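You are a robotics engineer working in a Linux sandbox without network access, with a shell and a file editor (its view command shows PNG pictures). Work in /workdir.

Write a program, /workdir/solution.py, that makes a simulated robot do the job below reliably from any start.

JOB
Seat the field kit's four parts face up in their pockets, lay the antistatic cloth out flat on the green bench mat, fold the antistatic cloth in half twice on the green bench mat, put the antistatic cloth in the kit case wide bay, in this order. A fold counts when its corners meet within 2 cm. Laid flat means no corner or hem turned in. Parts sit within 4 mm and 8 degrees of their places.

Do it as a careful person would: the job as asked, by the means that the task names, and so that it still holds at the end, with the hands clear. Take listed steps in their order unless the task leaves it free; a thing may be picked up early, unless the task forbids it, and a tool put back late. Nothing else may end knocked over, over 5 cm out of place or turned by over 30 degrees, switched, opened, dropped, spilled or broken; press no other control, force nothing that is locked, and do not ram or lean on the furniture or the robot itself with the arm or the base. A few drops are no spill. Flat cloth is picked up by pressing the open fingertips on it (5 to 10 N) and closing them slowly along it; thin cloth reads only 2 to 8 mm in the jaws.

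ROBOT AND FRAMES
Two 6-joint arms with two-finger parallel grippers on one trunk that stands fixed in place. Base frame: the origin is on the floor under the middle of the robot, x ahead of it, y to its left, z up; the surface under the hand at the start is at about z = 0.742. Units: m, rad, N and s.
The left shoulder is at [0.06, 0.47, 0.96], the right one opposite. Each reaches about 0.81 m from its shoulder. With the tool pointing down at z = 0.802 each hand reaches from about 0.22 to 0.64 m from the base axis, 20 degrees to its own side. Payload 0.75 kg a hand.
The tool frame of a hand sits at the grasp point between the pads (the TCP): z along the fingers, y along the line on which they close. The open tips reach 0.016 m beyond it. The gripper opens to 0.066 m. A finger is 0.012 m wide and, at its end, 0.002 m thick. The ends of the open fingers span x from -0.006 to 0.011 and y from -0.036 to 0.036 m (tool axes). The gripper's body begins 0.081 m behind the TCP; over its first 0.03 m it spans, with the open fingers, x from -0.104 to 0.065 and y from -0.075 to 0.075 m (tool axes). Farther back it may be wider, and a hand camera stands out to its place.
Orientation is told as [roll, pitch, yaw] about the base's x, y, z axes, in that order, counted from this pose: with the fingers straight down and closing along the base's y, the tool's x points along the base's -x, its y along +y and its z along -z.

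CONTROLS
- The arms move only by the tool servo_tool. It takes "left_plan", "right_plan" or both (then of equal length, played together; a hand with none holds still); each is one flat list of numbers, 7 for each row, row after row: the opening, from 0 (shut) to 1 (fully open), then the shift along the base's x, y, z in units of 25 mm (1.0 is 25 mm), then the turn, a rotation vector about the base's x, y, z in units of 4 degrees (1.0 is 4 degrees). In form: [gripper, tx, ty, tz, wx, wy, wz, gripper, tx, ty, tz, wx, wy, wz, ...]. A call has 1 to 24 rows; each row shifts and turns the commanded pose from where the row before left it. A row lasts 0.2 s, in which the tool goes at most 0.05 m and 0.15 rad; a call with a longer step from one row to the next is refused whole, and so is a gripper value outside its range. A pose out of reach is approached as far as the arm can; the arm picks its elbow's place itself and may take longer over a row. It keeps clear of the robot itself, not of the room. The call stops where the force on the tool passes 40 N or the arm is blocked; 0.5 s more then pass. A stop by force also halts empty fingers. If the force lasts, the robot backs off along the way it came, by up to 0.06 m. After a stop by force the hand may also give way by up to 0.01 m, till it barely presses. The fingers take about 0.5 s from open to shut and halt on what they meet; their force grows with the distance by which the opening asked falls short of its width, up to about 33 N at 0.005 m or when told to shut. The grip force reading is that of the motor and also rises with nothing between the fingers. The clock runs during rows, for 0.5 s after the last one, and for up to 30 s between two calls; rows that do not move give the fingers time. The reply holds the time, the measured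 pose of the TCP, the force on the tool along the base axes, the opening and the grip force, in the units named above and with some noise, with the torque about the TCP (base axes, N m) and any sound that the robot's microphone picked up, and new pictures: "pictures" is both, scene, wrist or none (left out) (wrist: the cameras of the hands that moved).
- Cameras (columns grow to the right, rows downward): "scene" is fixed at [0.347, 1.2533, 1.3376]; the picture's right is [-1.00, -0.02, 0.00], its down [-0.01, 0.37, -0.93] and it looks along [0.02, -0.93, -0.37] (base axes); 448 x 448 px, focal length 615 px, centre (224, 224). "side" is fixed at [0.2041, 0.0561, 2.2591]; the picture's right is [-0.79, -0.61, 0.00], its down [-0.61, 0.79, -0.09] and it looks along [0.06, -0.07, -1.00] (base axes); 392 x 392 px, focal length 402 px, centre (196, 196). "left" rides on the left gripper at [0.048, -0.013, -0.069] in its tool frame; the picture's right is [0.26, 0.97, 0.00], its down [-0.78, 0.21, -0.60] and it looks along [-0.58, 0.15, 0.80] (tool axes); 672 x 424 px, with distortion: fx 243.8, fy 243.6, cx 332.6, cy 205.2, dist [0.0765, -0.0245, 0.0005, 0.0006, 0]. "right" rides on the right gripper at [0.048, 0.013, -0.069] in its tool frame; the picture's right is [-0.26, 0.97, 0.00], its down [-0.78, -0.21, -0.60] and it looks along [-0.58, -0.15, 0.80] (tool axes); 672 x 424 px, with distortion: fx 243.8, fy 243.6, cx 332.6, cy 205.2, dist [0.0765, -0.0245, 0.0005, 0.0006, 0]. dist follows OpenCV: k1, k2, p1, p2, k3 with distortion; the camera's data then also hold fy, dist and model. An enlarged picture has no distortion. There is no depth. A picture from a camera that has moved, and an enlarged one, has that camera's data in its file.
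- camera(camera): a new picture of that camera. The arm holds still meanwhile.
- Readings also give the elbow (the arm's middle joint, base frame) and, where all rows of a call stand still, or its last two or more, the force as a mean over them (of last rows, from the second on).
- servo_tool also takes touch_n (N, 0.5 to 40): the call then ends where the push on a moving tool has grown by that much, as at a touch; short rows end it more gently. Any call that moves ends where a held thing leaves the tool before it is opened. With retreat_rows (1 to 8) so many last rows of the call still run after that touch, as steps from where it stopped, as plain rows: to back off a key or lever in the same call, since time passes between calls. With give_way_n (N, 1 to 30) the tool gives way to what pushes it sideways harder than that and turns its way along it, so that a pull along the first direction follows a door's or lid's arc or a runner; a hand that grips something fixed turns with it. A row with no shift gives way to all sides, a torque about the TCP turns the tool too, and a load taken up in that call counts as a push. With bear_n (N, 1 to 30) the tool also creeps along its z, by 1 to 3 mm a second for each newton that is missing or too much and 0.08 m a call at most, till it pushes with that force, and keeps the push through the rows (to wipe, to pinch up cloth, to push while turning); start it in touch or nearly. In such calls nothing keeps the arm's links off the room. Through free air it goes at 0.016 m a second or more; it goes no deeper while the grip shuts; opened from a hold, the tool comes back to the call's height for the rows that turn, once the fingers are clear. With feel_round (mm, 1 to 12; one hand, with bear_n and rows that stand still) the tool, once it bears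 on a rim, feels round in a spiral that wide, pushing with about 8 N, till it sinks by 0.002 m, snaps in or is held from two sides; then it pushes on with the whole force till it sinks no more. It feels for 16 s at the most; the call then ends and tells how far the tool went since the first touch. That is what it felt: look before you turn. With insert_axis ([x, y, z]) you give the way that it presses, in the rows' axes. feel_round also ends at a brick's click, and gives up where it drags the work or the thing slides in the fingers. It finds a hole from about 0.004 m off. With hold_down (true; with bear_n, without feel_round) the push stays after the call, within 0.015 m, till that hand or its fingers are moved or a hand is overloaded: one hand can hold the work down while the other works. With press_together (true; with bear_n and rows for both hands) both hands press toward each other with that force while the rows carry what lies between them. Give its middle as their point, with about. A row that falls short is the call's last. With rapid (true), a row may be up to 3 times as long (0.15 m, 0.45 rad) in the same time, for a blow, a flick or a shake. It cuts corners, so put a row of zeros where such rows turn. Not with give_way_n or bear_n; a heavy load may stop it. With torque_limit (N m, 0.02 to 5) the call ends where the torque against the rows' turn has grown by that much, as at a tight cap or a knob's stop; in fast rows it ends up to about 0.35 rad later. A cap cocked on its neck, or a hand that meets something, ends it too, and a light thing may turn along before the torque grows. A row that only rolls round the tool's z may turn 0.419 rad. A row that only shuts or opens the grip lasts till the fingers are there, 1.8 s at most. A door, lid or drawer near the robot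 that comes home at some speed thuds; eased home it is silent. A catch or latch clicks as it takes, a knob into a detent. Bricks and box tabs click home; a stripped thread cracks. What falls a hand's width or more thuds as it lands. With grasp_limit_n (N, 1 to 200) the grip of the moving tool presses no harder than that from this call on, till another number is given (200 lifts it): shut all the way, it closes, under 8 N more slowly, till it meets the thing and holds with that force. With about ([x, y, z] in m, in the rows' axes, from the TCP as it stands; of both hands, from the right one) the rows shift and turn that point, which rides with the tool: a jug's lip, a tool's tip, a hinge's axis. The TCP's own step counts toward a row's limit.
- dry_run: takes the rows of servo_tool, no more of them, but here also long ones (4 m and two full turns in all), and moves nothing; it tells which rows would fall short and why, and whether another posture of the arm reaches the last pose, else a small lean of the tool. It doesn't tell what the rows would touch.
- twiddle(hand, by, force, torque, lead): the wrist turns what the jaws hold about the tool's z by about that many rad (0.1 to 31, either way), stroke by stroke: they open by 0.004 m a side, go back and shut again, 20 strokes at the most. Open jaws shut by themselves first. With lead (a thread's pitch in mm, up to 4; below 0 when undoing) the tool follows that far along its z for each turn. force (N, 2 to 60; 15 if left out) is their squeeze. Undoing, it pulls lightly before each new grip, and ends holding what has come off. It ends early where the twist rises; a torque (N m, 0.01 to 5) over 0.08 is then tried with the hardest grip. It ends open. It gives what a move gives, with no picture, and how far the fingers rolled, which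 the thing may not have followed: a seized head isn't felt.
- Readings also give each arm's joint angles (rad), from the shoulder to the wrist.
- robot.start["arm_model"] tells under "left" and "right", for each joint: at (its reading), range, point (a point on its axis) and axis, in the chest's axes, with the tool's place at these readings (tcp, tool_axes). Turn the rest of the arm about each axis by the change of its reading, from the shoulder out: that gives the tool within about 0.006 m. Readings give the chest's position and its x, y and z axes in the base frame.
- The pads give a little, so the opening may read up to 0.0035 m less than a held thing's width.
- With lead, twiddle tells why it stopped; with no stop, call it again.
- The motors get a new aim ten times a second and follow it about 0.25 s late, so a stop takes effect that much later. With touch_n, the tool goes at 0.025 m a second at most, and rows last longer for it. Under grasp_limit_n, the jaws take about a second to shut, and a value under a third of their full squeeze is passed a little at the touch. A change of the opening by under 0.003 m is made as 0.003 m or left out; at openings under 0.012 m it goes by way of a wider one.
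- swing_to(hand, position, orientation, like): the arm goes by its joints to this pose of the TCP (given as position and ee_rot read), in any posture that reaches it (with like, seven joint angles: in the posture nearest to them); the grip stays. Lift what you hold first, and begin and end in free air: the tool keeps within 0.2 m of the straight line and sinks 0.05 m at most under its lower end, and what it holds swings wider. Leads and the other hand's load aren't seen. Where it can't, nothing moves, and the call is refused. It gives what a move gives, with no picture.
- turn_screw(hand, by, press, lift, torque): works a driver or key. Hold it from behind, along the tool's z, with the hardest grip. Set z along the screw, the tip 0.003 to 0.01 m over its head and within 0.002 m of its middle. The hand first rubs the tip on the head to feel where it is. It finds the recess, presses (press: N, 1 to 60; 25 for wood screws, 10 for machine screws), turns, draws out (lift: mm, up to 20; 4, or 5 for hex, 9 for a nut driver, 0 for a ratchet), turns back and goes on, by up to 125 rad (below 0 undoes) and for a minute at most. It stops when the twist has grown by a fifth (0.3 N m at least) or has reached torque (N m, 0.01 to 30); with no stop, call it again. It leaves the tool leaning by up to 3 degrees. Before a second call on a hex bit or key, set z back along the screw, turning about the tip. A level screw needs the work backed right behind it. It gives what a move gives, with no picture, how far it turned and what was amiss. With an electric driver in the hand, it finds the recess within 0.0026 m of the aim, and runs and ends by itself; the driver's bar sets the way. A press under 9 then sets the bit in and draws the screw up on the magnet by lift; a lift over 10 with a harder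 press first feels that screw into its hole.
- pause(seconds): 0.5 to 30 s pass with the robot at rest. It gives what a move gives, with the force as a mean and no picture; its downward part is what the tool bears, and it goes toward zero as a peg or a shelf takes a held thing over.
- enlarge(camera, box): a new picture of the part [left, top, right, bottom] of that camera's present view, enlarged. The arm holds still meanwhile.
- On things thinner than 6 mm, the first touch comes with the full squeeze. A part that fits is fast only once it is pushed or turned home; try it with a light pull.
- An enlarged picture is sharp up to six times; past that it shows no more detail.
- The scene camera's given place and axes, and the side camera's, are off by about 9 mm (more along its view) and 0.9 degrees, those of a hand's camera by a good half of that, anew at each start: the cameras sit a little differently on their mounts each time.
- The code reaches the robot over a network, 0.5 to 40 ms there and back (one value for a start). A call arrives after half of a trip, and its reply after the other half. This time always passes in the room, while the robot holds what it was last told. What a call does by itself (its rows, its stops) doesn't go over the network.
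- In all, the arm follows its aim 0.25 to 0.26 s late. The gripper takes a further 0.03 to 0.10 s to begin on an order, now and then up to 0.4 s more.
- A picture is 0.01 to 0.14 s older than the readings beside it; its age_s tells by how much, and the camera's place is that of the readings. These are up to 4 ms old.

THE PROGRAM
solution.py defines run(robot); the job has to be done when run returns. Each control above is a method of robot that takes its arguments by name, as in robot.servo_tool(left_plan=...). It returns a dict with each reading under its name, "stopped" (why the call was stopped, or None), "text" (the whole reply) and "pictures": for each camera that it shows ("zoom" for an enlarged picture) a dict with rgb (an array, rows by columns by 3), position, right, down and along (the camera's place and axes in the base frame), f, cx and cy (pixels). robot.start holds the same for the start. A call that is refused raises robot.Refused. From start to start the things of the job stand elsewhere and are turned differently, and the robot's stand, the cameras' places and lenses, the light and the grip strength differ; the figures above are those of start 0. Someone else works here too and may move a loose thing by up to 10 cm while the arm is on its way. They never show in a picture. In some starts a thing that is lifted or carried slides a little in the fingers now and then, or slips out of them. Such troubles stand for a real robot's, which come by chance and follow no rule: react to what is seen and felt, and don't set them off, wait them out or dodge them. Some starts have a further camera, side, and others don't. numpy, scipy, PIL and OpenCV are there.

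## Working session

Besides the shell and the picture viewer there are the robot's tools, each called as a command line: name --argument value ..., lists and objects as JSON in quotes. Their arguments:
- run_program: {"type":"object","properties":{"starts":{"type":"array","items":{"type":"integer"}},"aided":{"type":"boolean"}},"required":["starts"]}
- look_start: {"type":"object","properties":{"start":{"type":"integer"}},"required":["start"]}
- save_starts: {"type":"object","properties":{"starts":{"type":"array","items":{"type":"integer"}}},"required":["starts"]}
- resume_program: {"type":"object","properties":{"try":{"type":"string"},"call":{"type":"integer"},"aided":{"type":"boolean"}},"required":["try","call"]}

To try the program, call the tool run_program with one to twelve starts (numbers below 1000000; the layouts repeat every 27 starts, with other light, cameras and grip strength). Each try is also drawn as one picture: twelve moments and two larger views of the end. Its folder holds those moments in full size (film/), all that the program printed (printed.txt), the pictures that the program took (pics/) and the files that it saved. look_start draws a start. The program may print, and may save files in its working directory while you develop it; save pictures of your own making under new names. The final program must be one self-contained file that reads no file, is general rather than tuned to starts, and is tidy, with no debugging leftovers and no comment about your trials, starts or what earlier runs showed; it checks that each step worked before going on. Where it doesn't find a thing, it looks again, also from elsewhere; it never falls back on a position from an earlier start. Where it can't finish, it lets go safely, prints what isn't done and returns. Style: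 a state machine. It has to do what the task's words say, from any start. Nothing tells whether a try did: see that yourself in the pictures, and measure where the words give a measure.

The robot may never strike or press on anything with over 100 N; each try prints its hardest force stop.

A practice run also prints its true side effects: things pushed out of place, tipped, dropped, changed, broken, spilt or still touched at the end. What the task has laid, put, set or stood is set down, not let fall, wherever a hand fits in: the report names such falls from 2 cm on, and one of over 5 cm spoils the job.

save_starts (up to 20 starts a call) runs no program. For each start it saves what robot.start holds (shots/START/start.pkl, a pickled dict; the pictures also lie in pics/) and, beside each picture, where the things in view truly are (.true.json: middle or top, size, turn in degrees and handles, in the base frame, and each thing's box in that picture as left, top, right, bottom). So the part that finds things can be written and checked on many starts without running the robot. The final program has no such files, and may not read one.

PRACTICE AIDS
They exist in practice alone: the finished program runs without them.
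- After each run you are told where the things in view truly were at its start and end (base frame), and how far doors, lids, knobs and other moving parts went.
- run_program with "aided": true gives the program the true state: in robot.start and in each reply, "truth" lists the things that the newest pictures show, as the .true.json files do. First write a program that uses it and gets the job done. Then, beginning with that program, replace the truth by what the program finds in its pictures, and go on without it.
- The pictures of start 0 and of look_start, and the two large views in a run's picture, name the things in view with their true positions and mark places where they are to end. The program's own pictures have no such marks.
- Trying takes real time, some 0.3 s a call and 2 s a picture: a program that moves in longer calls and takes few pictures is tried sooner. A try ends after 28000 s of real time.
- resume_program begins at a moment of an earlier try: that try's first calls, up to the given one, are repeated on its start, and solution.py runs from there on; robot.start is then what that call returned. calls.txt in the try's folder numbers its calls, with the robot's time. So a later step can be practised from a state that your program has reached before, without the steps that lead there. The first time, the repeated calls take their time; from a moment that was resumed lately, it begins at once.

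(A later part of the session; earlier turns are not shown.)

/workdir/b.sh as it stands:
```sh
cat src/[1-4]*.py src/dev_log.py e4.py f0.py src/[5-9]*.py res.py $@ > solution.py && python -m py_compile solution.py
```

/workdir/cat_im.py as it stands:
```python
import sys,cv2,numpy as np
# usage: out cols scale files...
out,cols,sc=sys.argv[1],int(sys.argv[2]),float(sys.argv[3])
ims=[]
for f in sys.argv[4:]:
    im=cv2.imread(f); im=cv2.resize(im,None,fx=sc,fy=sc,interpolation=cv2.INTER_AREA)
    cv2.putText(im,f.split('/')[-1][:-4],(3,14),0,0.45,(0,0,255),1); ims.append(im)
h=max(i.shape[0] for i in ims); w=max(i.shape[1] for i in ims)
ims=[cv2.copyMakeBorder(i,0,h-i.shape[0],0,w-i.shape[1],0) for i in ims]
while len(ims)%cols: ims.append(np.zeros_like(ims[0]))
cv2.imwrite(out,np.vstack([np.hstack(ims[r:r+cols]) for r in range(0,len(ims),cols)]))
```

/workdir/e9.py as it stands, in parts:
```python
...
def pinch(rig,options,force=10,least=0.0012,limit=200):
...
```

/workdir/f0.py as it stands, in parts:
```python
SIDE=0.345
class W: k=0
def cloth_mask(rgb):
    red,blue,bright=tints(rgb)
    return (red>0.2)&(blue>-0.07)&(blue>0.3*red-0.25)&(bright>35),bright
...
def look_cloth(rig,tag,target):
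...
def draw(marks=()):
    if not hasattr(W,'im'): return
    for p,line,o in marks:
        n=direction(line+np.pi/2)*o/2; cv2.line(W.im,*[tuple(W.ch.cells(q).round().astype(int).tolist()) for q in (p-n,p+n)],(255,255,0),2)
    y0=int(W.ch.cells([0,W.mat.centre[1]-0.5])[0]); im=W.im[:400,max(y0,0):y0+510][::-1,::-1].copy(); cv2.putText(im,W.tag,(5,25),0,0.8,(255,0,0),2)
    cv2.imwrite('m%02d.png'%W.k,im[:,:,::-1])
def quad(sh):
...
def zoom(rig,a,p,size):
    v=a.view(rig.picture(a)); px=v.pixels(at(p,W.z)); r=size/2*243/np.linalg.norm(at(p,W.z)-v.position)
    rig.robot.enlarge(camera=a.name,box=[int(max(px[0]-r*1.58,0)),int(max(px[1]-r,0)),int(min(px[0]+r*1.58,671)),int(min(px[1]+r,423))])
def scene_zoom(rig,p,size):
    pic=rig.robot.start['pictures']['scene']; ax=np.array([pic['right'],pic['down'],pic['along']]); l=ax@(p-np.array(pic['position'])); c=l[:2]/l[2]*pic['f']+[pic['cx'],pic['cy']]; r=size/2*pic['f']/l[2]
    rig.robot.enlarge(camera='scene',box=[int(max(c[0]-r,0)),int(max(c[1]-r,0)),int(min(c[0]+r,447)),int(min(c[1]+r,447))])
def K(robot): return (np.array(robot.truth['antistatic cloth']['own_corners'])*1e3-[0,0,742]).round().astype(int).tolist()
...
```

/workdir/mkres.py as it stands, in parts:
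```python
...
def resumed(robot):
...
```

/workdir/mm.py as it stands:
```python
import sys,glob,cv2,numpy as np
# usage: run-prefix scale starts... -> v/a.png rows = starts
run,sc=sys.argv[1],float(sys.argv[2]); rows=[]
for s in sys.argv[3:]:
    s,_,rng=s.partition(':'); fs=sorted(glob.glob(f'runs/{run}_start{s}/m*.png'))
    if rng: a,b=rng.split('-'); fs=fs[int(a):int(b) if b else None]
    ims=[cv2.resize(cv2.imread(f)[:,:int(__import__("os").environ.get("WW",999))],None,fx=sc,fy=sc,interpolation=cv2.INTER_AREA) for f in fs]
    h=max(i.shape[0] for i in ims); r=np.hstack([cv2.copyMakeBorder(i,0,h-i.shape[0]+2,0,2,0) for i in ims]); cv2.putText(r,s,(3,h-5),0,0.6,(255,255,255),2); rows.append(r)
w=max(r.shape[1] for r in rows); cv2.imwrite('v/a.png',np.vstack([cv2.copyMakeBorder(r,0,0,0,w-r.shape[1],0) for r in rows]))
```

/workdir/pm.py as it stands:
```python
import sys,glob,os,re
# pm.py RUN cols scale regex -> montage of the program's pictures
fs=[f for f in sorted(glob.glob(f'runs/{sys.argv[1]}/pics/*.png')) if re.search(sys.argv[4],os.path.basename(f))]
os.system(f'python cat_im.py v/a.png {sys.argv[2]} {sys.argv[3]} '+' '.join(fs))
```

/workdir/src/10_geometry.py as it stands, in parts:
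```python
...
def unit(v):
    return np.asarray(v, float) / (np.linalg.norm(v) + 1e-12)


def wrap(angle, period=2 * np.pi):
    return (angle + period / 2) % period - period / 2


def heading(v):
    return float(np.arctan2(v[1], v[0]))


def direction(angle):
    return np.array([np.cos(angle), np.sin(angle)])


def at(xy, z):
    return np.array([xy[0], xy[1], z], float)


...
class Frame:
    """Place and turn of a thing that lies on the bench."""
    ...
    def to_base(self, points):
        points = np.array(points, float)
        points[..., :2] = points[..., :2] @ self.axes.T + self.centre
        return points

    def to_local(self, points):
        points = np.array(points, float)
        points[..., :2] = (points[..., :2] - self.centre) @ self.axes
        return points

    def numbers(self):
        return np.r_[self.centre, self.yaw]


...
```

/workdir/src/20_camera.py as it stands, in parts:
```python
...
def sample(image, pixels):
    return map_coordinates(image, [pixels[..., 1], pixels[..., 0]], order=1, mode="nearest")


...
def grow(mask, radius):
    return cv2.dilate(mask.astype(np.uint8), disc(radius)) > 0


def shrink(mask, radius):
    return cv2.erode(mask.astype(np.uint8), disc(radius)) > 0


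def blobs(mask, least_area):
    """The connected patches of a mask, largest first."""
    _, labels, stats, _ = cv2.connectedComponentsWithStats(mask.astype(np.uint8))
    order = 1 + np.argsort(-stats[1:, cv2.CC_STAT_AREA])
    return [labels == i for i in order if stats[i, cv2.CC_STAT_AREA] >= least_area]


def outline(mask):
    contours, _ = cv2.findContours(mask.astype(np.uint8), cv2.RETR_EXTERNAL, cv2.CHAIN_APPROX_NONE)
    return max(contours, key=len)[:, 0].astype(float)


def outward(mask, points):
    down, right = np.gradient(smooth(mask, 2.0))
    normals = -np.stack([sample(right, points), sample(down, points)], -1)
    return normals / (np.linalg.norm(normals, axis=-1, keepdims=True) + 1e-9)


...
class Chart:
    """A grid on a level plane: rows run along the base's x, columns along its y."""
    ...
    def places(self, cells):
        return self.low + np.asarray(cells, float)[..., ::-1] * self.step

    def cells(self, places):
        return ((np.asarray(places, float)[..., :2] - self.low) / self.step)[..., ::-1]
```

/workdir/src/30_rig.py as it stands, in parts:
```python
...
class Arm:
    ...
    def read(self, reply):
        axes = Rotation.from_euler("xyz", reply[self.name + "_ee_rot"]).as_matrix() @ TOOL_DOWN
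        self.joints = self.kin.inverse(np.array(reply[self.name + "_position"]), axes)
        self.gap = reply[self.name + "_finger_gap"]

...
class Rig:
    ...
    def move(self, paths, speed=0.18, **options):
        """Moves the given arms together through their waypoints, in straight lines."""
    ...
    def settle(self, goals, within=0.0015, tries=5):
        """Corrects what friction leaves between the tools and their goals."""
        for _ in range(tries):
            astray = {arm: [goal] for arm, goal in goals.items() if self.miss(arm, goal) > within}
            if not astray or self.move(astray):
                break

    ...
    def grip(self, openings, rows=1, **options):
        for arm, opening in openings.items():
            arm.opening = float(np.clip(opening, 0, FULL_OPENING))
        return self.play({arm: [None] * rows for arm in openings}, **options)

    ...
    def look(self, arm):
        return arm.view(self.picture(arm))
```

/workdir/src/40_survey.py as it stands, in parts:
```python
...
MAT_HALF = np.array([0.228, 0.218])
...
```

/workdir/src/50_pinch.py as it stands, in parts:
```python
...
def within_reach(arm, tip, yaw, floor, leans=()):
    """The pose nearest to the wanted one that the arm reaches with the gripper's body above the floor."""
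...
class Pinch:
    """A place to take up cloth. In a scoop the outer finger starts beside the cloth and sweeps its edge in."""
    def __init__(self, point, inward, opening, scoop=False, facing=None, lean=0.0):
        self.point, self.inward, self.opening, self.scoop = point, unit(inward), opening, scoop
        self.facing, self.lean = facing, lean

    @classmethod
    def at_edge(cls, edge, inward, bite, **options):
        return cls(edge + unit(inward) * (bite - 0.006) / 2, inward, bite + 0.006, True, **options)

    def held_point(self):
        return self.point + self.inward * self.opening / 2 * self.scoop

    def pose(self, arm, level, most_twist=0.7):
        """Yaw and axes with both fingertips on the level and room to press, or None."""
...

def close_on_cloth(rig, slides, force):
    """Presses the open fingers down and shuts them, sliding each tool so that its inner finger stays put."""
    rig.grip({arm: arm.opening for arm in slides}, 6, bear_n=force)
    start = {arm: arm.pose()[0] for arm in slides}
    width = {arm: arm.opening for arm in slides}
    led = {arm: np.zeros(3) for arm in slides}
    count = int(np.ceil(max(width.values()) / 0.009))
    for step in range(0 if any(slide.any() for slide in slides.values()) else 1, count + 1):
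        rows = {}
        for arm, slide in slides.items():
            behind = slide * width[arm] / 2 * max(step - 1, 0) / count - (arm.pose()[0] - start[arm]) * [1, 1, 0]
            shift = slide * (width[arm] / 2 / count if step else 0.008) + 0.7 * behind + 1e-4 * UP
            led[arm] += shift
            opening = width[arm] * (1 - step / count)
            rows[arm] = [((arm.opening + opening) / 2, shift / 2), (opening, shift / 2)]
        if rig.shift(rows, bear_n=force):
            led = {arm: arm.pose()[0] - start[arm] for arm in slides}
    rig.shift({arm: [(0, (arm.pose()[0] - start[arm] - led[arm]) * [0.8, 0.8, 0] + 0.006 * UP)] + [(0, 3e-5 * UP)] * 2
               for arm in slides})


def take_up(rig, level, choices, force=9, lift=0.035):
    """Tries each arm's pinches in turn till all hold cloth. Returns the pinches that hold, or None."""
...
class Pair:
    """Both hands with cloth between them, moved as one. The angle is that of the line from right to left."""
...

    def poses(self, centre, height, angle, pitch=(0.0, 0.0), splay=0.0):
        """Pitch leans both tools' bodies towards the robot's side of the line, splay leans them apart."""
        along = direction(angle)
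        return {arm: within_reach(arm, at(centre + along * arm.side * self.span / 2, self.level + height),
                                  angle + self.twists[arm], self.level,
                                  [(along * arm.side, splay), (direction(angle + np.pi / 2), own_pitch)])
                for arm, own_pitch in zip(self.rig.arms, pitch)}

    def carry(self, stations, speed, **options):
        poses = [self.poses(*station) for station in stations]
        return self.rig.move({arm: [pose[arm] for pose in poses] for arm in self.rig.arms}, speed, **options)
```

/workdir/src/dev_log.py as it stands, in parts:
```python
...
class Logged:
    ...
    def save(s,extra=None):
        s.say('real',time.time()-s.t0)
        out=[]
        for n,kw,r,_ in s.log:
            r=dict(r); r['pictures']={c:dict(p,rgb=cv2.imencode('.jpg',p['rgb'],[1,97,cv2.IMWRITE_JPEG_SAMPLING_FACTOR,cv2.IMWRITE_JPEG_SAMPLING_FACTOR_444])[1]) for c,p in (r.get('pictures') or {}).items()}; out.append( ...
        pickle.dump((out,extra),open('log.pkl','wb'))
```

View /workdir/v/a.png

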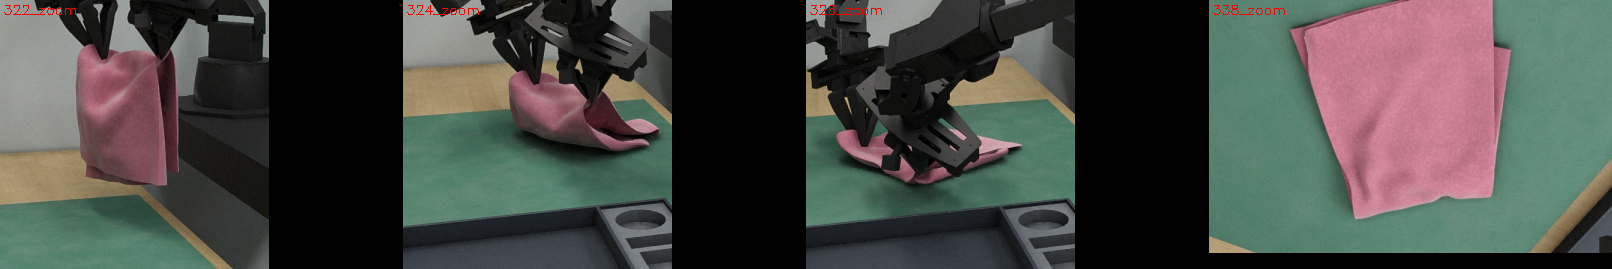

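```bash
cd /workdir
cat > f2.py <<'E'
def cloth_chart(views, low, high, z):
    chart = Chart(low, high, z, 0.0015); votes = weights = shown_rgb = 0
    for view in views:
        rgb, shown = chart.draw(view); mask, bright = cloth_mask(rgb); sight = chart.points - view.position
        weight = shrink(shown & (bright > 40), 3) * (sight[..., 2] / np.linalg.norm(sight, axis=-1)) ** 12
        votes, weights, shown_rgb = votes + weight * mask, weights + weight, shown_rgb + weight[..., None] * rgb
    W.im=np.clip(shown_rgb/(weights[...,None]+1e-20),0,255).astype(np.uint8); W.ch=chart
    return chart, votes > 0.5 * weights + 1e-20, weights > 0
def laid_end(rig, guess, width):
    """Frame of the free end: x into the cloth, origin in the middle of the hem."""
    views=[rig.look(a) for a in rig.arms]
    chart,mask,known=cloth_chart(views,(0.18,-0.8),(0.82,0.25),W.z+0.002)
    mask=blobs(grow(shrink(mask,2),2),500)[0]; cells=outline(mask); normals=outward(mask,cells)
    keep=sample(known.astype(float),cells+4*normals)>0.99
    pts=chart.places(cells[keep]+0.5*normals[keep]); normals=normals[keep][:,::-1]@guess.axes; local=guess.to_local(pts)
    hem=(normals[:,0]<-0.8)&(abs(local[:,0])<0.07)&(abs(local[:,1])<width/2+0.03); side=(abs(normals[:,1])>0.8)&(local[:,0]<np.median(local[hem,0])+0.07)&(abs(normals[:,1]*local[:,1]-width/2)<0.05)
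    def errors(x):
        f=Frame(*x[:3]); return np.r_[f.to_local(pts[hem])[:,0],abs(f.to_local(pts[side])[:,1])-x[3]/2,x[3]-width,0.05*guess.to_local(x[:2])[1]]
    fit=least_squares(errors,np.r_[guess.numbers(),width],loss='soft_l1',f_scale=0.002); f=Frame(*fit.x[:3])
    log('end',fit.x,guess.numbers(),hem.sum(),(side&(local[:,1]>0)).sum(),(side&(local[:,1]<0)).sum(),np.median(abs(fit.fun)),K(rig.robot))
    W.k+=1; W.tag='end'; draw([(f.to_base([0,s*fit.x[3]/2]),f.yaw+np.pi/2,0.02) for s in(1,-1)]+[(f.centre,f.yaw,fit.x[3])])
    return f,fit.x[3]
def z_fold(rig, offsets, place, width, splay):
    """offsets: arm -> (depth from hem, inset from side)."""
    L,R=rig.arms; P=Pair(rig,W.z); depth=np.mean([o[0] for o in offsets.values()]); D=SIDE-depth; a0=P.angle; a1=place.yaw+np.pi/2
    shift=(offsets[R][1]-offsets[L][1])/2; log('span',P.span,width-offsets[R][1]-offsets[L][1])
    def st(s,h,a=a1): return place.to_base([s,shift]),h,a,(0,0),splay
    body=P.centre+0.08*direction(a0-np.pi/2)
    s=P.carry([((P.centre+body)/2,0.12,a0,(0,0),splay),(body,0.25,a0,(0,0),splay),(body,D+0.03,a0,(0,0),splay),st(-0.02,D+0.03)],0.14)
    rig.grip({L:0,R:0},3); log('hung',L.gap,R.gap,K(rig.robot)); scene_zoom(rig,at(place.centre,W.z+0.17),0.45)
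    P.carry([st(-0.02,D+0.005),st(0.06,D-0.035),st(0.195,0.2),st(0.235,0.115),st(0.15,0.125)],0.1); rig.grip({L:0,R:0},2)
    scene_zoom(rig,at(place.to_base([0.1,0]),W.z+0.07),0.4)
    end,w=laid_end(rig,place,width)
    goal={a:end.to_base([offsets[a][0],a.side*(w/2-offsets[a][1])]) for a in rig.arms}; c=(goal[L]+goal[R])/2; a2=heading(goal[L]-goal[R]); n=direction(end.yaw)
    P.carry([(c+0.06*n,0.075,a2,(0,0),splay),(c+0.012*n,0.03,a2,(0,0),splay)],0.08)
    g=P.poses(c,0.016,a2,(0,0),splay); rig.move({a:[g[a]] for a in g},0.05); rig.settle(g,0.002,3)
    log('placed',[(a.pose()[0]-at(goal[a],W.z))*1e3 for a in rig.arms],K(rig.robot)); scene_zoom(rig,at(c,W.z+0.02),0.3)
    for a in rig.arms: a.opening=0.03
    rig.move({a:[(a.pose()[0]-0.012*at(n,0),a.pose()[1])] for a in rig.arms},0.03); rig.grip({a:0.03 for a in rig.arms},1,pictures='wrist')
    rig.move({a:[(a.pose()[0]+at(-0.015*n,0.06),a.pose()[1])] for a in rig.arms},0.1)
def spread(k):
    k=np.array(k,float); d=np.linalg.norm(k[:,None]-k,axis=-1); return np.sort(d[np.triu_indices(4,1)]).round().astype(int).tolist()
def fold1(rig):
    L,R=rig.arms; near=W.mat.centre[0]-MAT_HALF[0]; left=W.mat.centre[1]+MAT_HALF[1]
    sh=look_cloth(rig,'flat',W.mat.centre+[-0.05,0]); nl,nr,fr,fl=quad(sh); log('quad',nl,nr,fr,fl)
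    u=unit(nl-nr); v=np.array([u[1],-u[0]]); corner={L:nl,R:nr}
    held=take_up(rig,W.z,{a:[Pinch.at_edge(corner[a]-a.side*u*0.025,v,b) for b in(0.028,0.034,0.04)] for a in rig.arms},9)
    off={a:((held[a].held_point()-corner[a])@v,abs((held[a].held_point()-corner[a])@u)) for a in held}
    z_fold(rig,off,Frame(near+0.025,min(left-0.19,-0.14),0),SIDE,0.0); print('fold1',K(rig.robot),spread(K(rig.robot)))
def fold2(rig):
    L,R=rig.arms; near=W.mat.centre[0]-MAT_HALF[0]; left=W.mat.centre[1]+MAT_HALF[1]
    sh=look_cloth(rig,'fold1',W.mat.centre+[-0.1,0]); nl,nr,fr,fl=quad(sh); log('quad',nl,nr,fr,fl,spread(K(rig.robot)))
    u=unit(fl-nl); v=np.array([u[1],-u[0]]); corner={L:fl,R:nl}; width=np.linalg.norm(fl-nl)
    held=take_up(rig,W.z,{R:[Pinch.at_edge(nl+u*0.02,v,b,lean=0.3) for b in(0.036,0.044)]},8)
    p=R.pose(); rig.move({R:[within_reach(R,p[0],R.yaw,W.z,[(-u,0.4),(v,0.4)])]},pictures='wrist')
    held.update(take_up(rig,W.z,{L:[Pinch.at_edge(fl-u*0.02,v,b) for b in(0.036,0.044)]},8))
    off={a:((held[a].held_point()-corner[a])@v,abs((held[a].held_point()-corner[a])@u)) for a in held}
    z_fold(rig,off,Frame(near+0.04,min(left-0.11,-0.05),0),width,0.35); print('fold2',K(rig.robot),spread(K(rig.robot)))
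    sh=look_cloth(rig,'fold2',W.mat.centre+[-0.05,0.0]); zoom(rig,R,sh.centre,0.3); print('fold2',K(rig.robot),spread(K(rig.robot)))
E
cat > f2m.py <<'E'
WHICH=4
def run(robot):
    global log
    robot=Logged(robot); log=robot.say; rig=resumed(robot); L,R=rig.arms
    try:
        fold1(rig); fold2(rig)
    finally: robot.save({a.name:(a.offsets,a.mount,a.gains) for a in rig.arms})
E
sh b.sh f2.py f2m.py
```

```text
(no output)
```

resume_program --try "011_start4" --call 199 --aided true

```text
start 4: the program ran to its end; ended at 396 s after 101 calls; force stops 0; side effects: none; picture: runs/025_start4/film.png
truly, at the start (base frame, m): strap tester middle [0.316, 0.225, 0.757], turned 111.0 degrees; earthing block middle [0.443, 0.462, 0.759], turned -124.0 degrees; fuse pack middle [0.331, 0.481, 0.757], turned 179.0 degrees; cord reel middle [0.303, 0.305, 0.756], turned 123.0 degrees; antistatic cloth middle [0.511, -0.452, 0.757], its own corners [[0.38, -0.437, 0.741], [0.513, -0.388, 0.741], [0.569, -0.545, 0.741], [0.492, -0.563, 0.741]], 27% lying open; green bench mat top [0.5, -0.09, 0.742], turned -90.0 degrees; kit case wide bay top [0.565, 0.272, 0.744], turned -90.0 degrees; kit case middle [0.528, 0.272, 0.753], turned -180.0 degrees
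truly, at the end (base frame, m): strap tester middle [0.316, 0.225, 0.757], turned 111.0 degrees; earthing block middle [0.443, 0.462, 0.759], turned -124.0 degrees; fuse pack middle [0.331, 0.481, 0.757], turned 179.0 degrees; cord reel middle [0.303, 0.305, 0.756], turned 123.0 degrees; antistatic cloth middle [0.382, -0.032, 0.752], its own corners [[0.299, -0.122, 0.743], [0.286, -0.096, 0.746], [0.296, -0.071, 0.743], [0.314, -0.119, 0.753]], 23% lying open; green bench mat top [0.5, -0.09, 0.742], turned -90.0 degrees; kit case wide bay top [0.565, 0.272, 0.744], turned -90.0 degrees
fold1 [[293, 51, 1], [310, -290, 1], [309, -308, 12], [294, 25, 13]] [21, 29, 316, 333, 341, 360]
fold2 [[299, -122, 1], [286, -96, 4], [296, -71, 1], [314, -119, 11]] [18, 27, 29, 37, 51, 52]
fold2 [[299, -122, 1], [286, -96, 4], [296, -71, 1], [314, -119, 11]] [18, 27, 29, 37, 51, 52]
```

```bash
cd /workdir && cat runs/025_start4/log.txt | cut -c1-260; python pm.py 025_start4 4 0.9 'zoom'; cp v/a.png v/b.png; WW=380 python mm.py 025 0.8 4; python cat_im.py v/a.png 1 1 v/b.png v/a.png
```

```text
8 t286 flat [[0.626, 0.116, 0.743], [0.639, -0.224, 0.76], [0.311, -0.254, 0.746], [0.281, 0.092, 0.743]] 0.99 0.76
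8 t286 area 0.1164 len 0.475 [([0.312, -0.248], 93), ([0.286, 0.087], 96), ([0.624, 0.11], 99), ([0.646, -0.221], 104)]
8 t286 quad [0.2854 0.0914] [ 0.3081 -0.249 ] [ 0.6536 -0.2221] [0.6272 0.1128]
17 t297 STOP stopped in row 2 (left hand): the held thing left the tool; the commanded pose is now the measured one
21 t302 P left True 0.034 tilt 0.06 0.002 OK
21 t302 P right True 0.034 tilt 0.06 0.0017 OK
21 t302 span 0.2877 0.295
23 t307 hung 0.002 0.0017 [[287, 52, 37], [295, -289, 22], [287, -304, 356], [279, 13, 378]]
30 t314 end [ 0.2943 -0.14   -0.0269  0.345 ] [ 0.298 -0.14   0.   ] 71 0 0 0.0004 [[294, 51, 1], [310, -290, 1], [449, -309, 128], [443, 18, 151]]
33 t319 placed [array([-0.4312, -3.6213, 17.0793]), array([ 0.6576,  3.1407, 15.8249])] [[294, 51, 1], [310, -290, 1], [320, -310, 21], [324, 13, 44]]
44 t328 fold1 [[0.293, 0.051, 0.743], [0.31, -0.29, 0.743], [0.309, -0.308, 0.754], [0.294, 0.025, 0.755]] 0.5 0.763
44 t328 area 0.0577 len 0.383 [([0.461, 0.046], 90), ([0.296, 0.046], 97), ([0.454, -0.3], 97), ([0.309, -0.305], 117)]
44 t328 quad [0.3014 0.0503] [ 0.2919 -0.3092] [ 0.4604 -0.2996] [0.4618 0.0443] [21, 29, 316, 333, 341, 360]
59 t345 P right True 0.042 tilt 0.30 0.0027 OK
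75 t364 P left True 0.042 tilt 0.07 0.0031 OK
75 t364 span 0.1075 0.1205
78 t372 hung 0.0031 0.0027 [[276, -131, 340], [272, -109, 19], [289, -88, 17], [292, -131, 353]]
85 t379 end [ 0.2929 -0.0363 -0.0947  0.1227] [ 0.313 -0.05   0.   ] 77 49 50 0.0015 [[450, -132, 125], [291, -92, 13], [298, -72, 1], [462, -128, 137]]
88 t384 placed [array([ 1.2143, 12.6465, 15.7563]), array([ -2.7134, -12.3595,  15.7202])] [[308, -121, 14], [289, -91, 15], [296, -72, 1], [320, -118, 27]]
99 t395 fold2 [[0.299, -0.122, 0.743], [0.286, -0.096, 0.746], [0.296, -0.071, 0.743], [0.314, -0.119, 0.753]] 0.23 0.78
99 t395 area 0.0262 len 0.229 [([0.465, 0.043], 94), ([0.309, 0.033], 99), ([0.314, -0.123], 116), ([0.457, -0.113], 117)]
101 t395 real 265.6236
```

View /workdir/v/a.png

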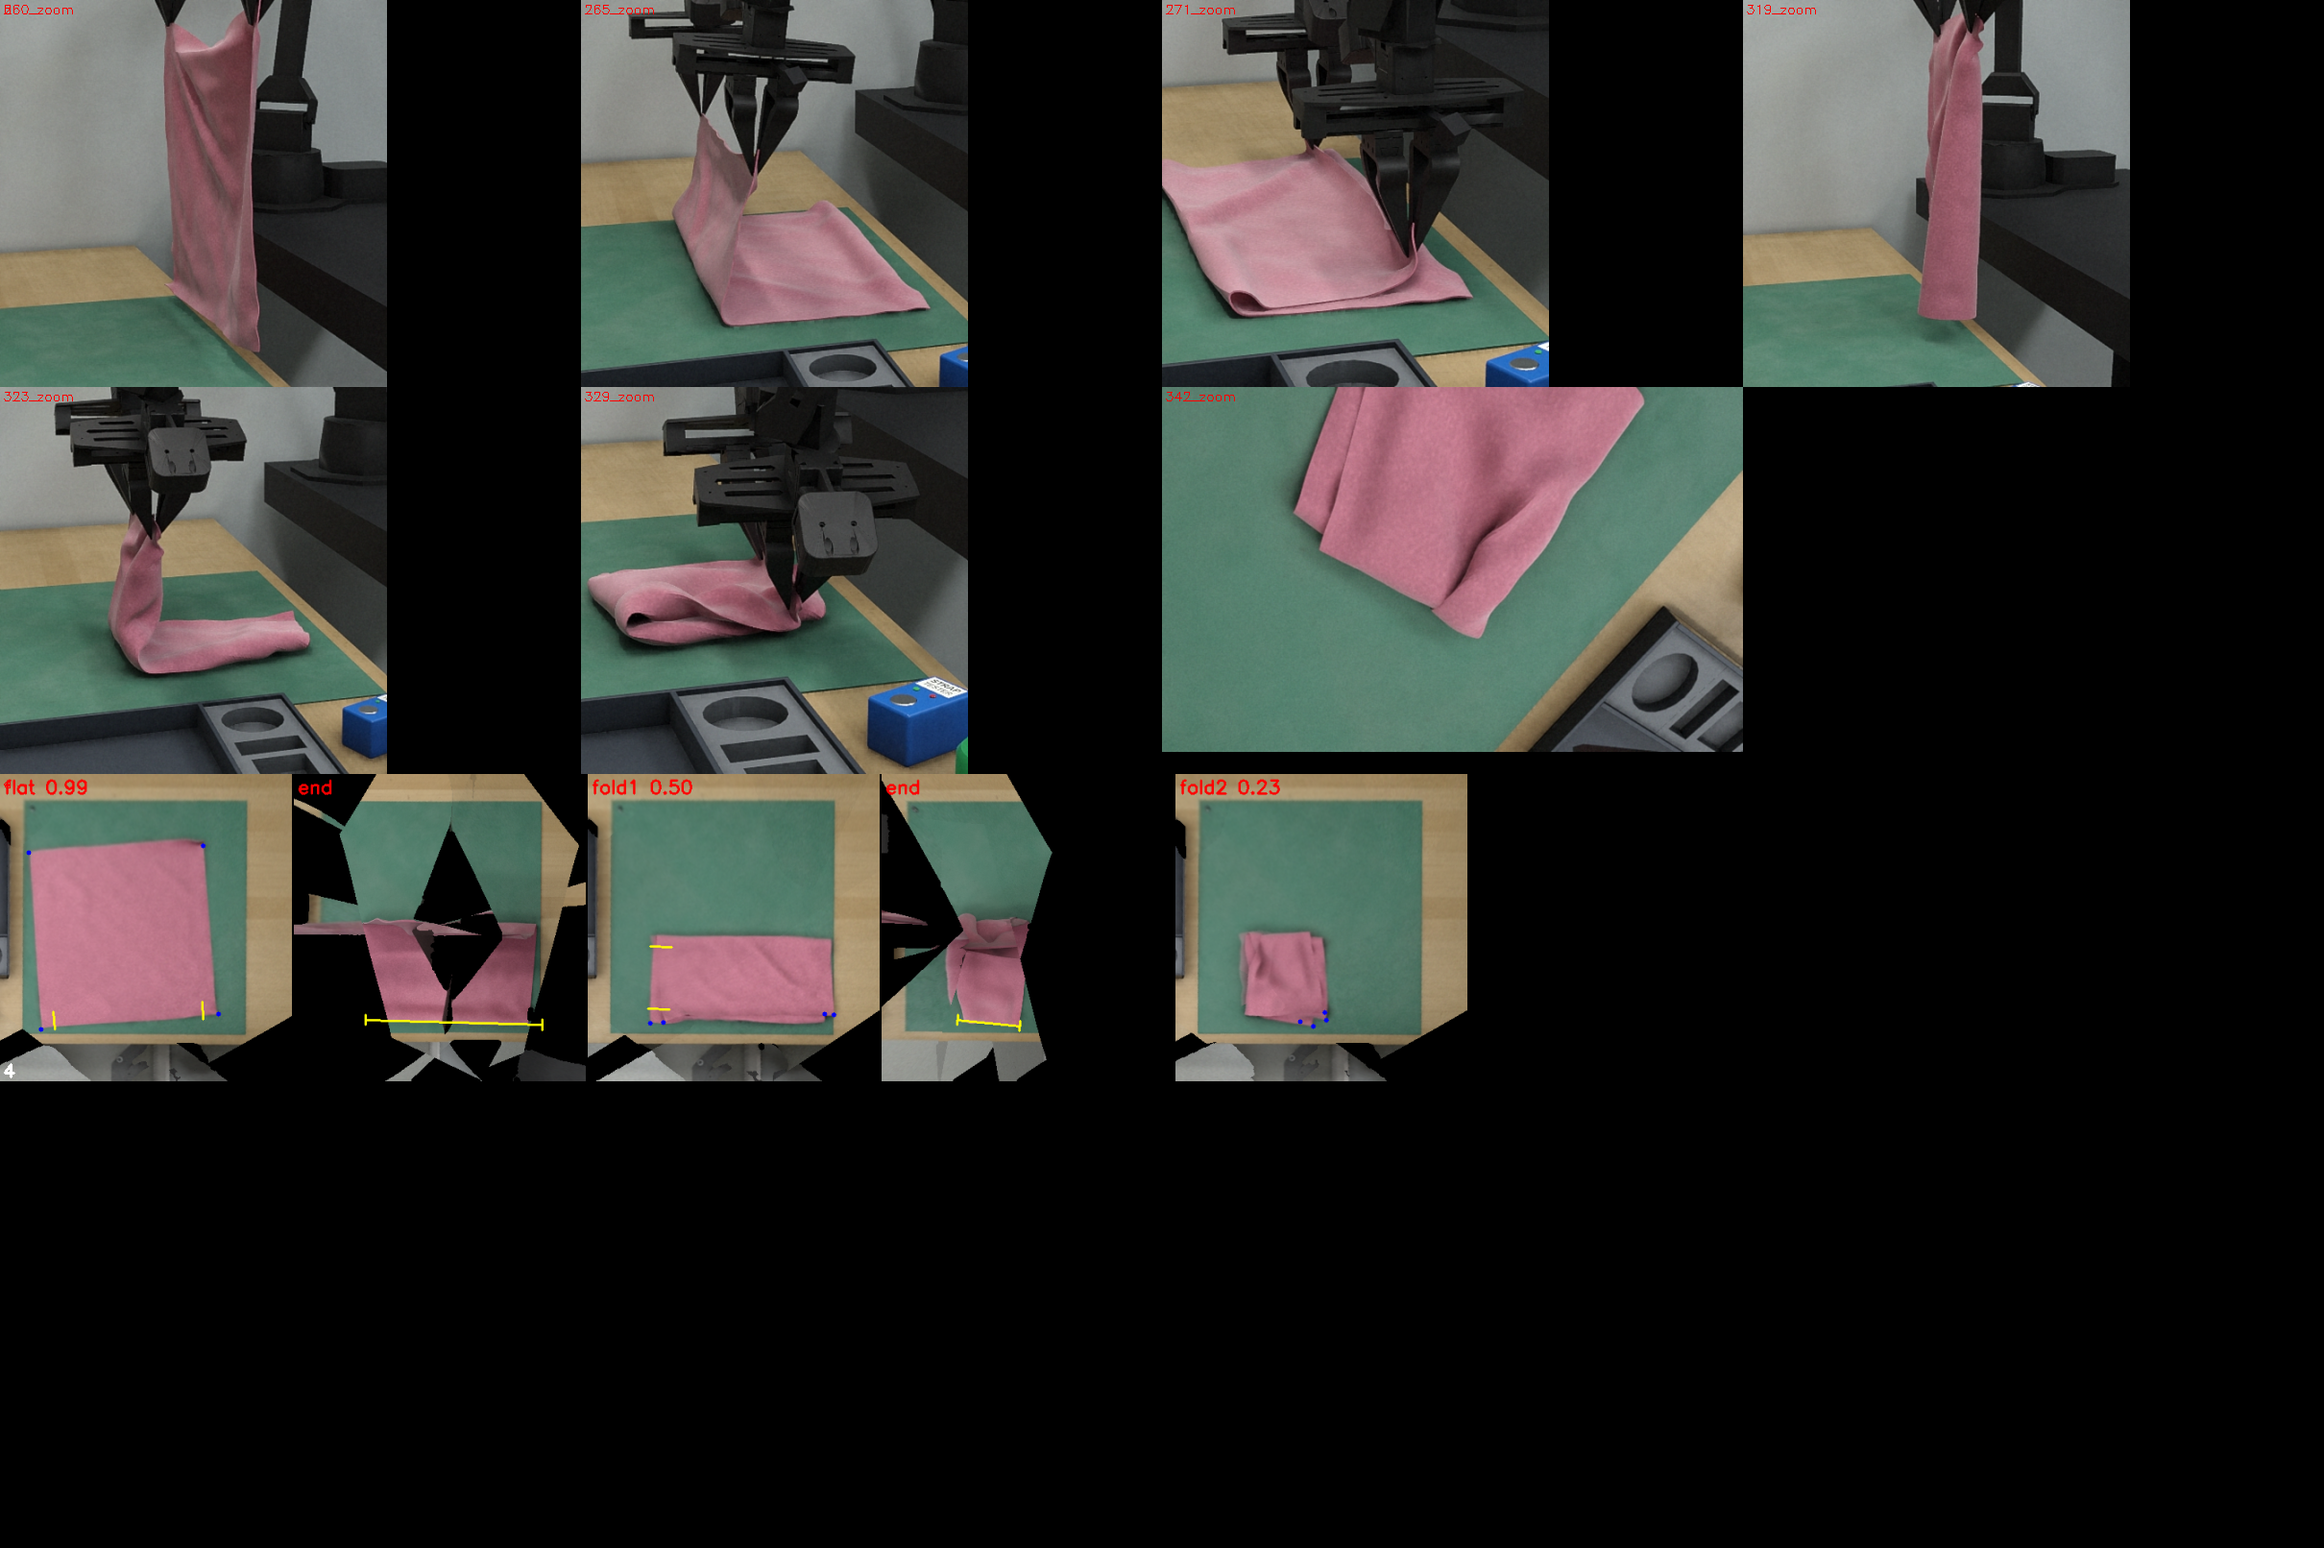

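```bash
cd /workdir
python - <<'E'
s=open('src/50_pinch.py').read()
s=s.replace('''    def held_point(self):
        return self.point + self.inward * self.opening / 2 * self.scoop

''','')
s=s.replace("        close_on_cloth(rig, slides, force)\n","        close_on_cloth(rig, slides, force)\n        for arm, pinch in pinches.items():\n            pinch.held = arm.pose()[0][:2]\n")
s=s.replace("        self.facing, self.lean = facing, lean\n","        self.facing, self.lean = facing, lean\n        self.held = point\n")
s=s.replace("splay=0.0):","splay=(0.0, 0.0)):").replace("(along * arm.side, splay)","(along * arm.side, own_splay)").replace("for arm, own_pitch in zip(self.rig.arms, pitch)}","for arm, own_pitch, own_splay in zip(self.rig.arms, pitch, splay)}")
open('src/50_pinch.py','w').write(s)
s=open('f2.py').read()
s=s[:s.index('def z_fold')]+'''
def put_on(rig,P,end,w,offsets,pitch,splay,h,order):
    L,R=rig.arms; n=direction(end.yaw); base=P.poses(end.centre,h,end.yaw+np.pi/2)
    lat={R:-(w/2-offsets[R][1])}; lat[L]=lat[R]+P.span
    if w>0.3: m=(offsets[R][1]-offsets[L][1])/2; lat={a:m+a.side*P.span/2 for a in rig.arms}
    goal={a:end.to_base([offsets[a][0],lat[a]]) for a in rig.arms}; c=(goal[L]+goal[R])/2; a2=P.angle+wrap(heading(goal[L]-goal[R])-P.angle)
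    P.carry([(c+0.07*n,0.085,a2,np.array(pitch)/2,splay),(c+0.015*n,0.035,a2,pitch,splay)],0.08)
    g=P.poses(c,h,a2,pitch,splay); rig.move({a:[g[a]] for a in g},0.05); rig.settle(g,0.002,3)
    log('placed',[(a.pose()[0]-at(goal[a],W.z))*1e3 for a in rig.arms],K(rig.robot)); scene_zoom(rig,at(c,W.z+0.02),0.3)
    for A in order:
        for a in A: a.opening=0.03
        rig.move({a:[(a.pose()[0]-0.012*at(n,0),a.pose()[1])] for a in A},0.03); rig.grip({a:0.03 for a in A},1,pictures='wrist')
        rig.move({a:[(a.pose()[0]+at(-0.025*n,0.06),a.pose()[1])] for a in A},0.1)
def offsets_of(held,corner,u,v): return {a:((held[a].held-corner[a])@v,abs((held[a].held-corner[a])@u)) for a in held}
def spread(k):
    k=np.array(k,float); d=np.linalg.norm(k[:,None]-k,axis=-1); return np.sort(d[np.triu_indices(4,1)]).round().astype(int).tolist()
def fold1(rig):
    L,R=rig.arms; near=W.mat.centre[0]-MAT_HALF[0]; left=W.mat.centre[1]+MAT_HALF[1]
    sh=look_cloth(rig,'flat',W.mat.centre+[-0.05,0]); nl,nr,fr,fl=quad(sh); log('quad',nl,nr,fr,fl)
    u=unit(nl-nr); v=np.array([u[1],-u[0]]); corner={L:nl,R:nr}
    held=take_up(rig,W.z,{a:[Pinch.at_edge(corner[a]-a.side*u*0.05,v,b) for b in(0.028,0.034,0.04)] for a in rig.arms},9)
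    off=offsets_of(held,corner,u,v); log('off',list(off.values())); place=Frame(near+0.025,min(left-0.195,-0.14),0)
    P=Pair(rig,W.z); P.span=np.linalg.norm(held[L].held-held[R].held); D=SIDE-np.mean([o[0] for o in off.values()]); a0=P.angle; a1=np.pi/2
    def st(s,h,sp=(0,0)): return place.to_base([s,0]),h,a1,(0,0),sp
    body=P.centre+0.08*v
    P.carry([((P.centre+body)/2,0.12,a0),(body,0.25,a0),(body,D+0.03,a0),st(-0.02,D+0.03)],0.14)
    rig.grip({L:0,R:0},3); log('hung',L.gap,R.gap,K(rig.robot),L.pose()[0],R.pose()[0])
    P.carry([st(-0.02,D+0.005),st(0.06,D-0.035),st(0.195,0.2),st(0.235,0.115),st(0.15,0.125,(-0.1,-0.35))],0.1); rig.grip({L:0,R:0},2)
    end,w=laid_end(rig,place,SIDE-0.002)
    put_on(rig,P,end,w,off,(0,0),(0,0),0.014,[rig.arms]); print('fold1',K(rig.robot),spread(K(rig.robot)))
def fold2(rig):
    L,R=rig.arms; near=W.mat.centre[0]-MAT_HALF[0]; left=W.mat.centre[1]+MAT_HALF[1]
    sh=look_cloth(rig,'fold1',W.mat.centre+[-0.1,0]); nl,nr,fr,fl=quad(sh); log('quad',nl,nr,fr,fl,spread(K(rig.robot))); zoom(rig,R,nl,0.2)
    u=unit(fl-nl); v=np.array([u[1],-u[0]]); corner={L:fl,R:nl}; width=np.linalg.norm(fl-nl)
    held=take_up(rig,W.z,{R:[Pinch.at_edge(nl+u*0.04,v,b,lean=0.3) for b in(0.036,0.044)]},8)
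    p=R.pose(); rig.move({R:[within_reach(R,at(held[R].held,p[0][2]),R.yaw,W.z,[(-u,0.4),(v,0.4)])]},pictures='wrist')
    held.update(take_up(rig,W.z,{L:[Pinch.at_edge(fl-u*0.018,v,b) for b in(0.034,0.044)]},8))
    off=offsets_of(held,corner,u,v); log('off',list(off.values()))
    P=Pair(rig,W.z); P.span=np.linalg.norm(held[L].held-held[R].held); a0=heading(u); D=SIDE-0.036; c0=(held[L].held+held[R].held)/2
    e0=(nr+fr)/2; tow=max(0,min(left-0.185,-0.1)-e0[1]); e1=e0-tow*v; side=(c0-e0)@u; sp=(0.35,0.35)
    def st(s,h,sp=sp,x=0): return e1-v*s+u*(side+x),h,a0,(0,0),sp
    P.carry([(c0,0.06,a0,(0,0),sp),st(D-tow*0.6-0.03,0.13),st(D-0.05,0.13)],0.08); log('towed',K(rig.robot),e1); scene_zoom(rig,at(e1-0.15*v,W.z+0.06),0.35)
    P.carry([st(0.22,0.14),st(0.15,0.135,(0.7,0.0),-0.01)],0.08); rig.grip({L:0,R:0},2)
    end,w=laid_end(rig,Frame(*e1,heading(-v)),np.linalg.norm(fr-nr))
    end=Frame(*end.centre,end.yaw); n=direction(end.yaw); kc=end.to_base([0,w/2]); a2=end.yaw-np.pi/2
    goal={R:end.to_base([off[R][0],w/2-off[R][1]])}; goal[L]=goal[R]+direction(a2)*P.span; c=(goal[L]+goal[R])/2; pit=np.array([0.0,-0.6])
    P.carry([(c+0.07*n,0.095,a2,pit/2,sp),(c+0.015*n,0.045,a2,pit,sp)],0.08)
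    g=P.poses(c,0.02,a2,pit,sp); rig.move({a:[g[a]] for a in g},0.05); rig.settle(g,0.002,3)
    log('placed',[(a.pose()[0]-at(goal[a],W.z))*1e3 for a in rig.arms],K(rig.robot)); scene_zoom(rig,at(c,W.z+0.02),0.3)
    for a in (L,R):
        a.opening=0.03; rig.move({a:[(a.pose()[0]-0.012*at(n,0),a.pose()[1])]},0.03); rig.grip({a:0.03},1,pictures='wrist')
        rig.move({a:[(a.pose()[0]+at(-0.015*n*(a is R),0.06),a.pose()[1])]},0.1)
    sh=look_cloth(rig,'fold2',W.mat.centre+[-0.05,0.0]); zoom(rig,R,sh.centre,0.3); scene_zoom(rig,at(sh.centre,W.z+0.02),0.3); print('fold2',K(rig.robot),spread(K(rig.robot)))
'''
open('f2.py','w').write(s)
E
sh b.sh f2.py f2m.py
```

```text
(no output)
```

resume_program --try "011_start4" --call 199 --aided true

```text
start 4: the program ran to its end; ended at 391 s after 101 calls; force stops 0; side effects: none; picture: runs/026_start4/film.png
truly, at the start (base frame, m): strap tester middle [0.316, 0.225, 0.757], turned 111.0 degrees; earthing block middle [0.443, 0.462, 0.759], turned -124.0 degrees; fuse pack middle [0.331, 0.481, 0.757], turned 179.0 degrees; cord reel middle [0.303, 0.305, 0.756], turned 123.0 degrees; antistatic cloth middle [0.511, -0.452, 0.757], its own corners [[0.38, -0.437, 0.741], [0.513, -0.388, 0.741], [0.569, -0.545, 0.741], [0.492, -0.563, 0.741]], 27% lying open; green bench mat top [0.5, -0.09, 0.742], turned -90.0 degrees; kit case wide bay top [0.565, 0.272, 0.744], turned -90.0 degrees; kit case middle [0.528, 0.272, 0.753], turned -180.0 degrees
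truly, at the end (base frame, m): strap tester middle [0.316, 0.225, 0.757], turned 111.0 degrees; earthing block middle [0.443, 0.462, 0.759], turned -124.0 degrees; fuse pack middle [0.331, 0.481, 0.757], turned 179.0 degrees; cord reel middle [0.303, 0.305, 0.756], turned 123.0 degrees; antistatic cloth middle [0.39, -0.041, 0.747], its own corners [[0.308, -0.113, 0.751], [0.313, -0.127, 0.743], [0.307, -0.108, 0.748], [0.314, -0.137, 0.758]], 26% lying open; green bench mat top [0.5, -0.09, 0.742], turned -90.0 degrees; kit case wide bay top [0.565, 0.272, 0.744], turned -90.0 degrees
fold1 [[285, 20, 1], [290, -321, -1], [284, -307, 11], [288, 24, 1]] [5, 19, 327, 331, 341, 345]
fold2 [[308, -113, 9], [313, -127, 1], [307, -108, 6], [314, -137, 16]] [6, 17, 18, 21, 26, 31]
```

```bash
cd /workdir && cat runs/026_start4/log.txt | cut -c1-220 | grep -v area; python - <<'E'
import glob,cv2,numpy as np
fs=sorted(glob.glob('runs/026_start4/pics/*zoom.png')); ims=[cv2.imread(f) for f in fs]; ims=[cv2.resize(i,None,fx=330/i.shape[0],fy=330/i.shape[0],interpolation=cv2.INTER_AREA) for i in ims]
a=np.hstack(ims[:3]); b=np.hstack(ims[3:]); w=max(a.shape[1],b.shape[1]); cv2.imwrite('v/a.png',np.vstack([cv2.copyMakeBorder(x,0,0,0,w-x.shape[1],0) for x in(a,b)]))
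E
```

```text
8 t286 flat [[0.626, 0.116, 0.743], [0.639, -0.224, 0.76], [0.311, -0.254, 0.746], [0.281, 0.092, 0.743]] 0.99 0.76
8 t286 quad [0.2854 0.0914] [ 0.3081 -0.2491] [ 0.6531 -0.2218] [0.6273 0.1128]
21 t302 P left True 0.034 tilt 0.06 0.002 OK
21 t302 P right True 0.034 tilt 0.06 0.0027 OK
21 t302 off [(np.float64(0.023532502804202216), np.float64(0.05092379458540558)), (np.float64(0.02564951932294909), np.float64(0.04876159146699508))]
23 t308 hung 0.002 0.0027 [[295, 22, 31], [297, -315, 49], [291, -304, 361], [267, 20, 370]] [ 0.2822 -0.0232  1.1008] [ 0.2867 -0.2548  1.099 ]
28 t315 end [ 0.2883 -0.14   -0.0349  0.343 ] [ 0.298 -0.14   0.   ] 55 0 0 0.0006 [[293, 22, 3], [291, -321, 0], [447, -306, 145], [434, 24, 146]]
31 t320 placed [array([-0.0198,  0.2865, 12.5972]), array([ 0.7758, -1.5427, 13.5255])] [[285, 20, 1], [290, -321, -1], [292, -307, 20], [303, 19, 37]]
42 t328 fold1 [[0.285, 0.02, 0.743], [0.29, -0.321, 0.741], [0.284, -0.307, 0.753], [0.288, 0.024, 0.743]] 0.51 0.756
42 t328 quad [0.288 0.023] [ 0.2897 -0.3182] [ 0.4594 -0.3154] [0.4574 0.0311] [5, 19, 327, 331, 341, 345]
59 t346 P right True 0.042 tilt 0.30 0.0027 OK
70 t360 STOP stopped in row 2 (left hand): the held thing left the tool; the commanded pose is now the measured one
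74 t364 P left True 0.04 tilt 0.16 0.0027 OK
74 t364 off [(np.float64(0.02455079310342816), np.float64(0.04428968312088844)), (np.float64(0.035947045227517044), np.float64(0.010855077631676313))]
75 t369 towed [[297, 149, 134], [315, -131, 1], [308, -112, 10], [296, 162, 130]] [ 0.3643 -0.1002]
80 t372 end [ 0.3958 -0.1215  1.6013  0.1681] [ 0.3643 -0.1002  1.6182] 106 45 29 0.0008 [[281, 46, 141], [313, -127, 1], [307, -108, 10], [287, 59, 147]]
84 t378 placed [array([ 0.2393,  0.505 , 21.4171]), array([ 0.45  , -1.2574, 19.6455])] [[317, -104, 29], [313, -127, 1], [308, -108, 10], [321, -91, 33]]
98 t390 fold2 [[0.308, -0.113, 0.751], [0.313, -0.127, 0.743], [0.307, -0.108, 0.748], [0.314, -0.137, 0.758]] 0.26 0.768
101 t390 real 301.8434
```

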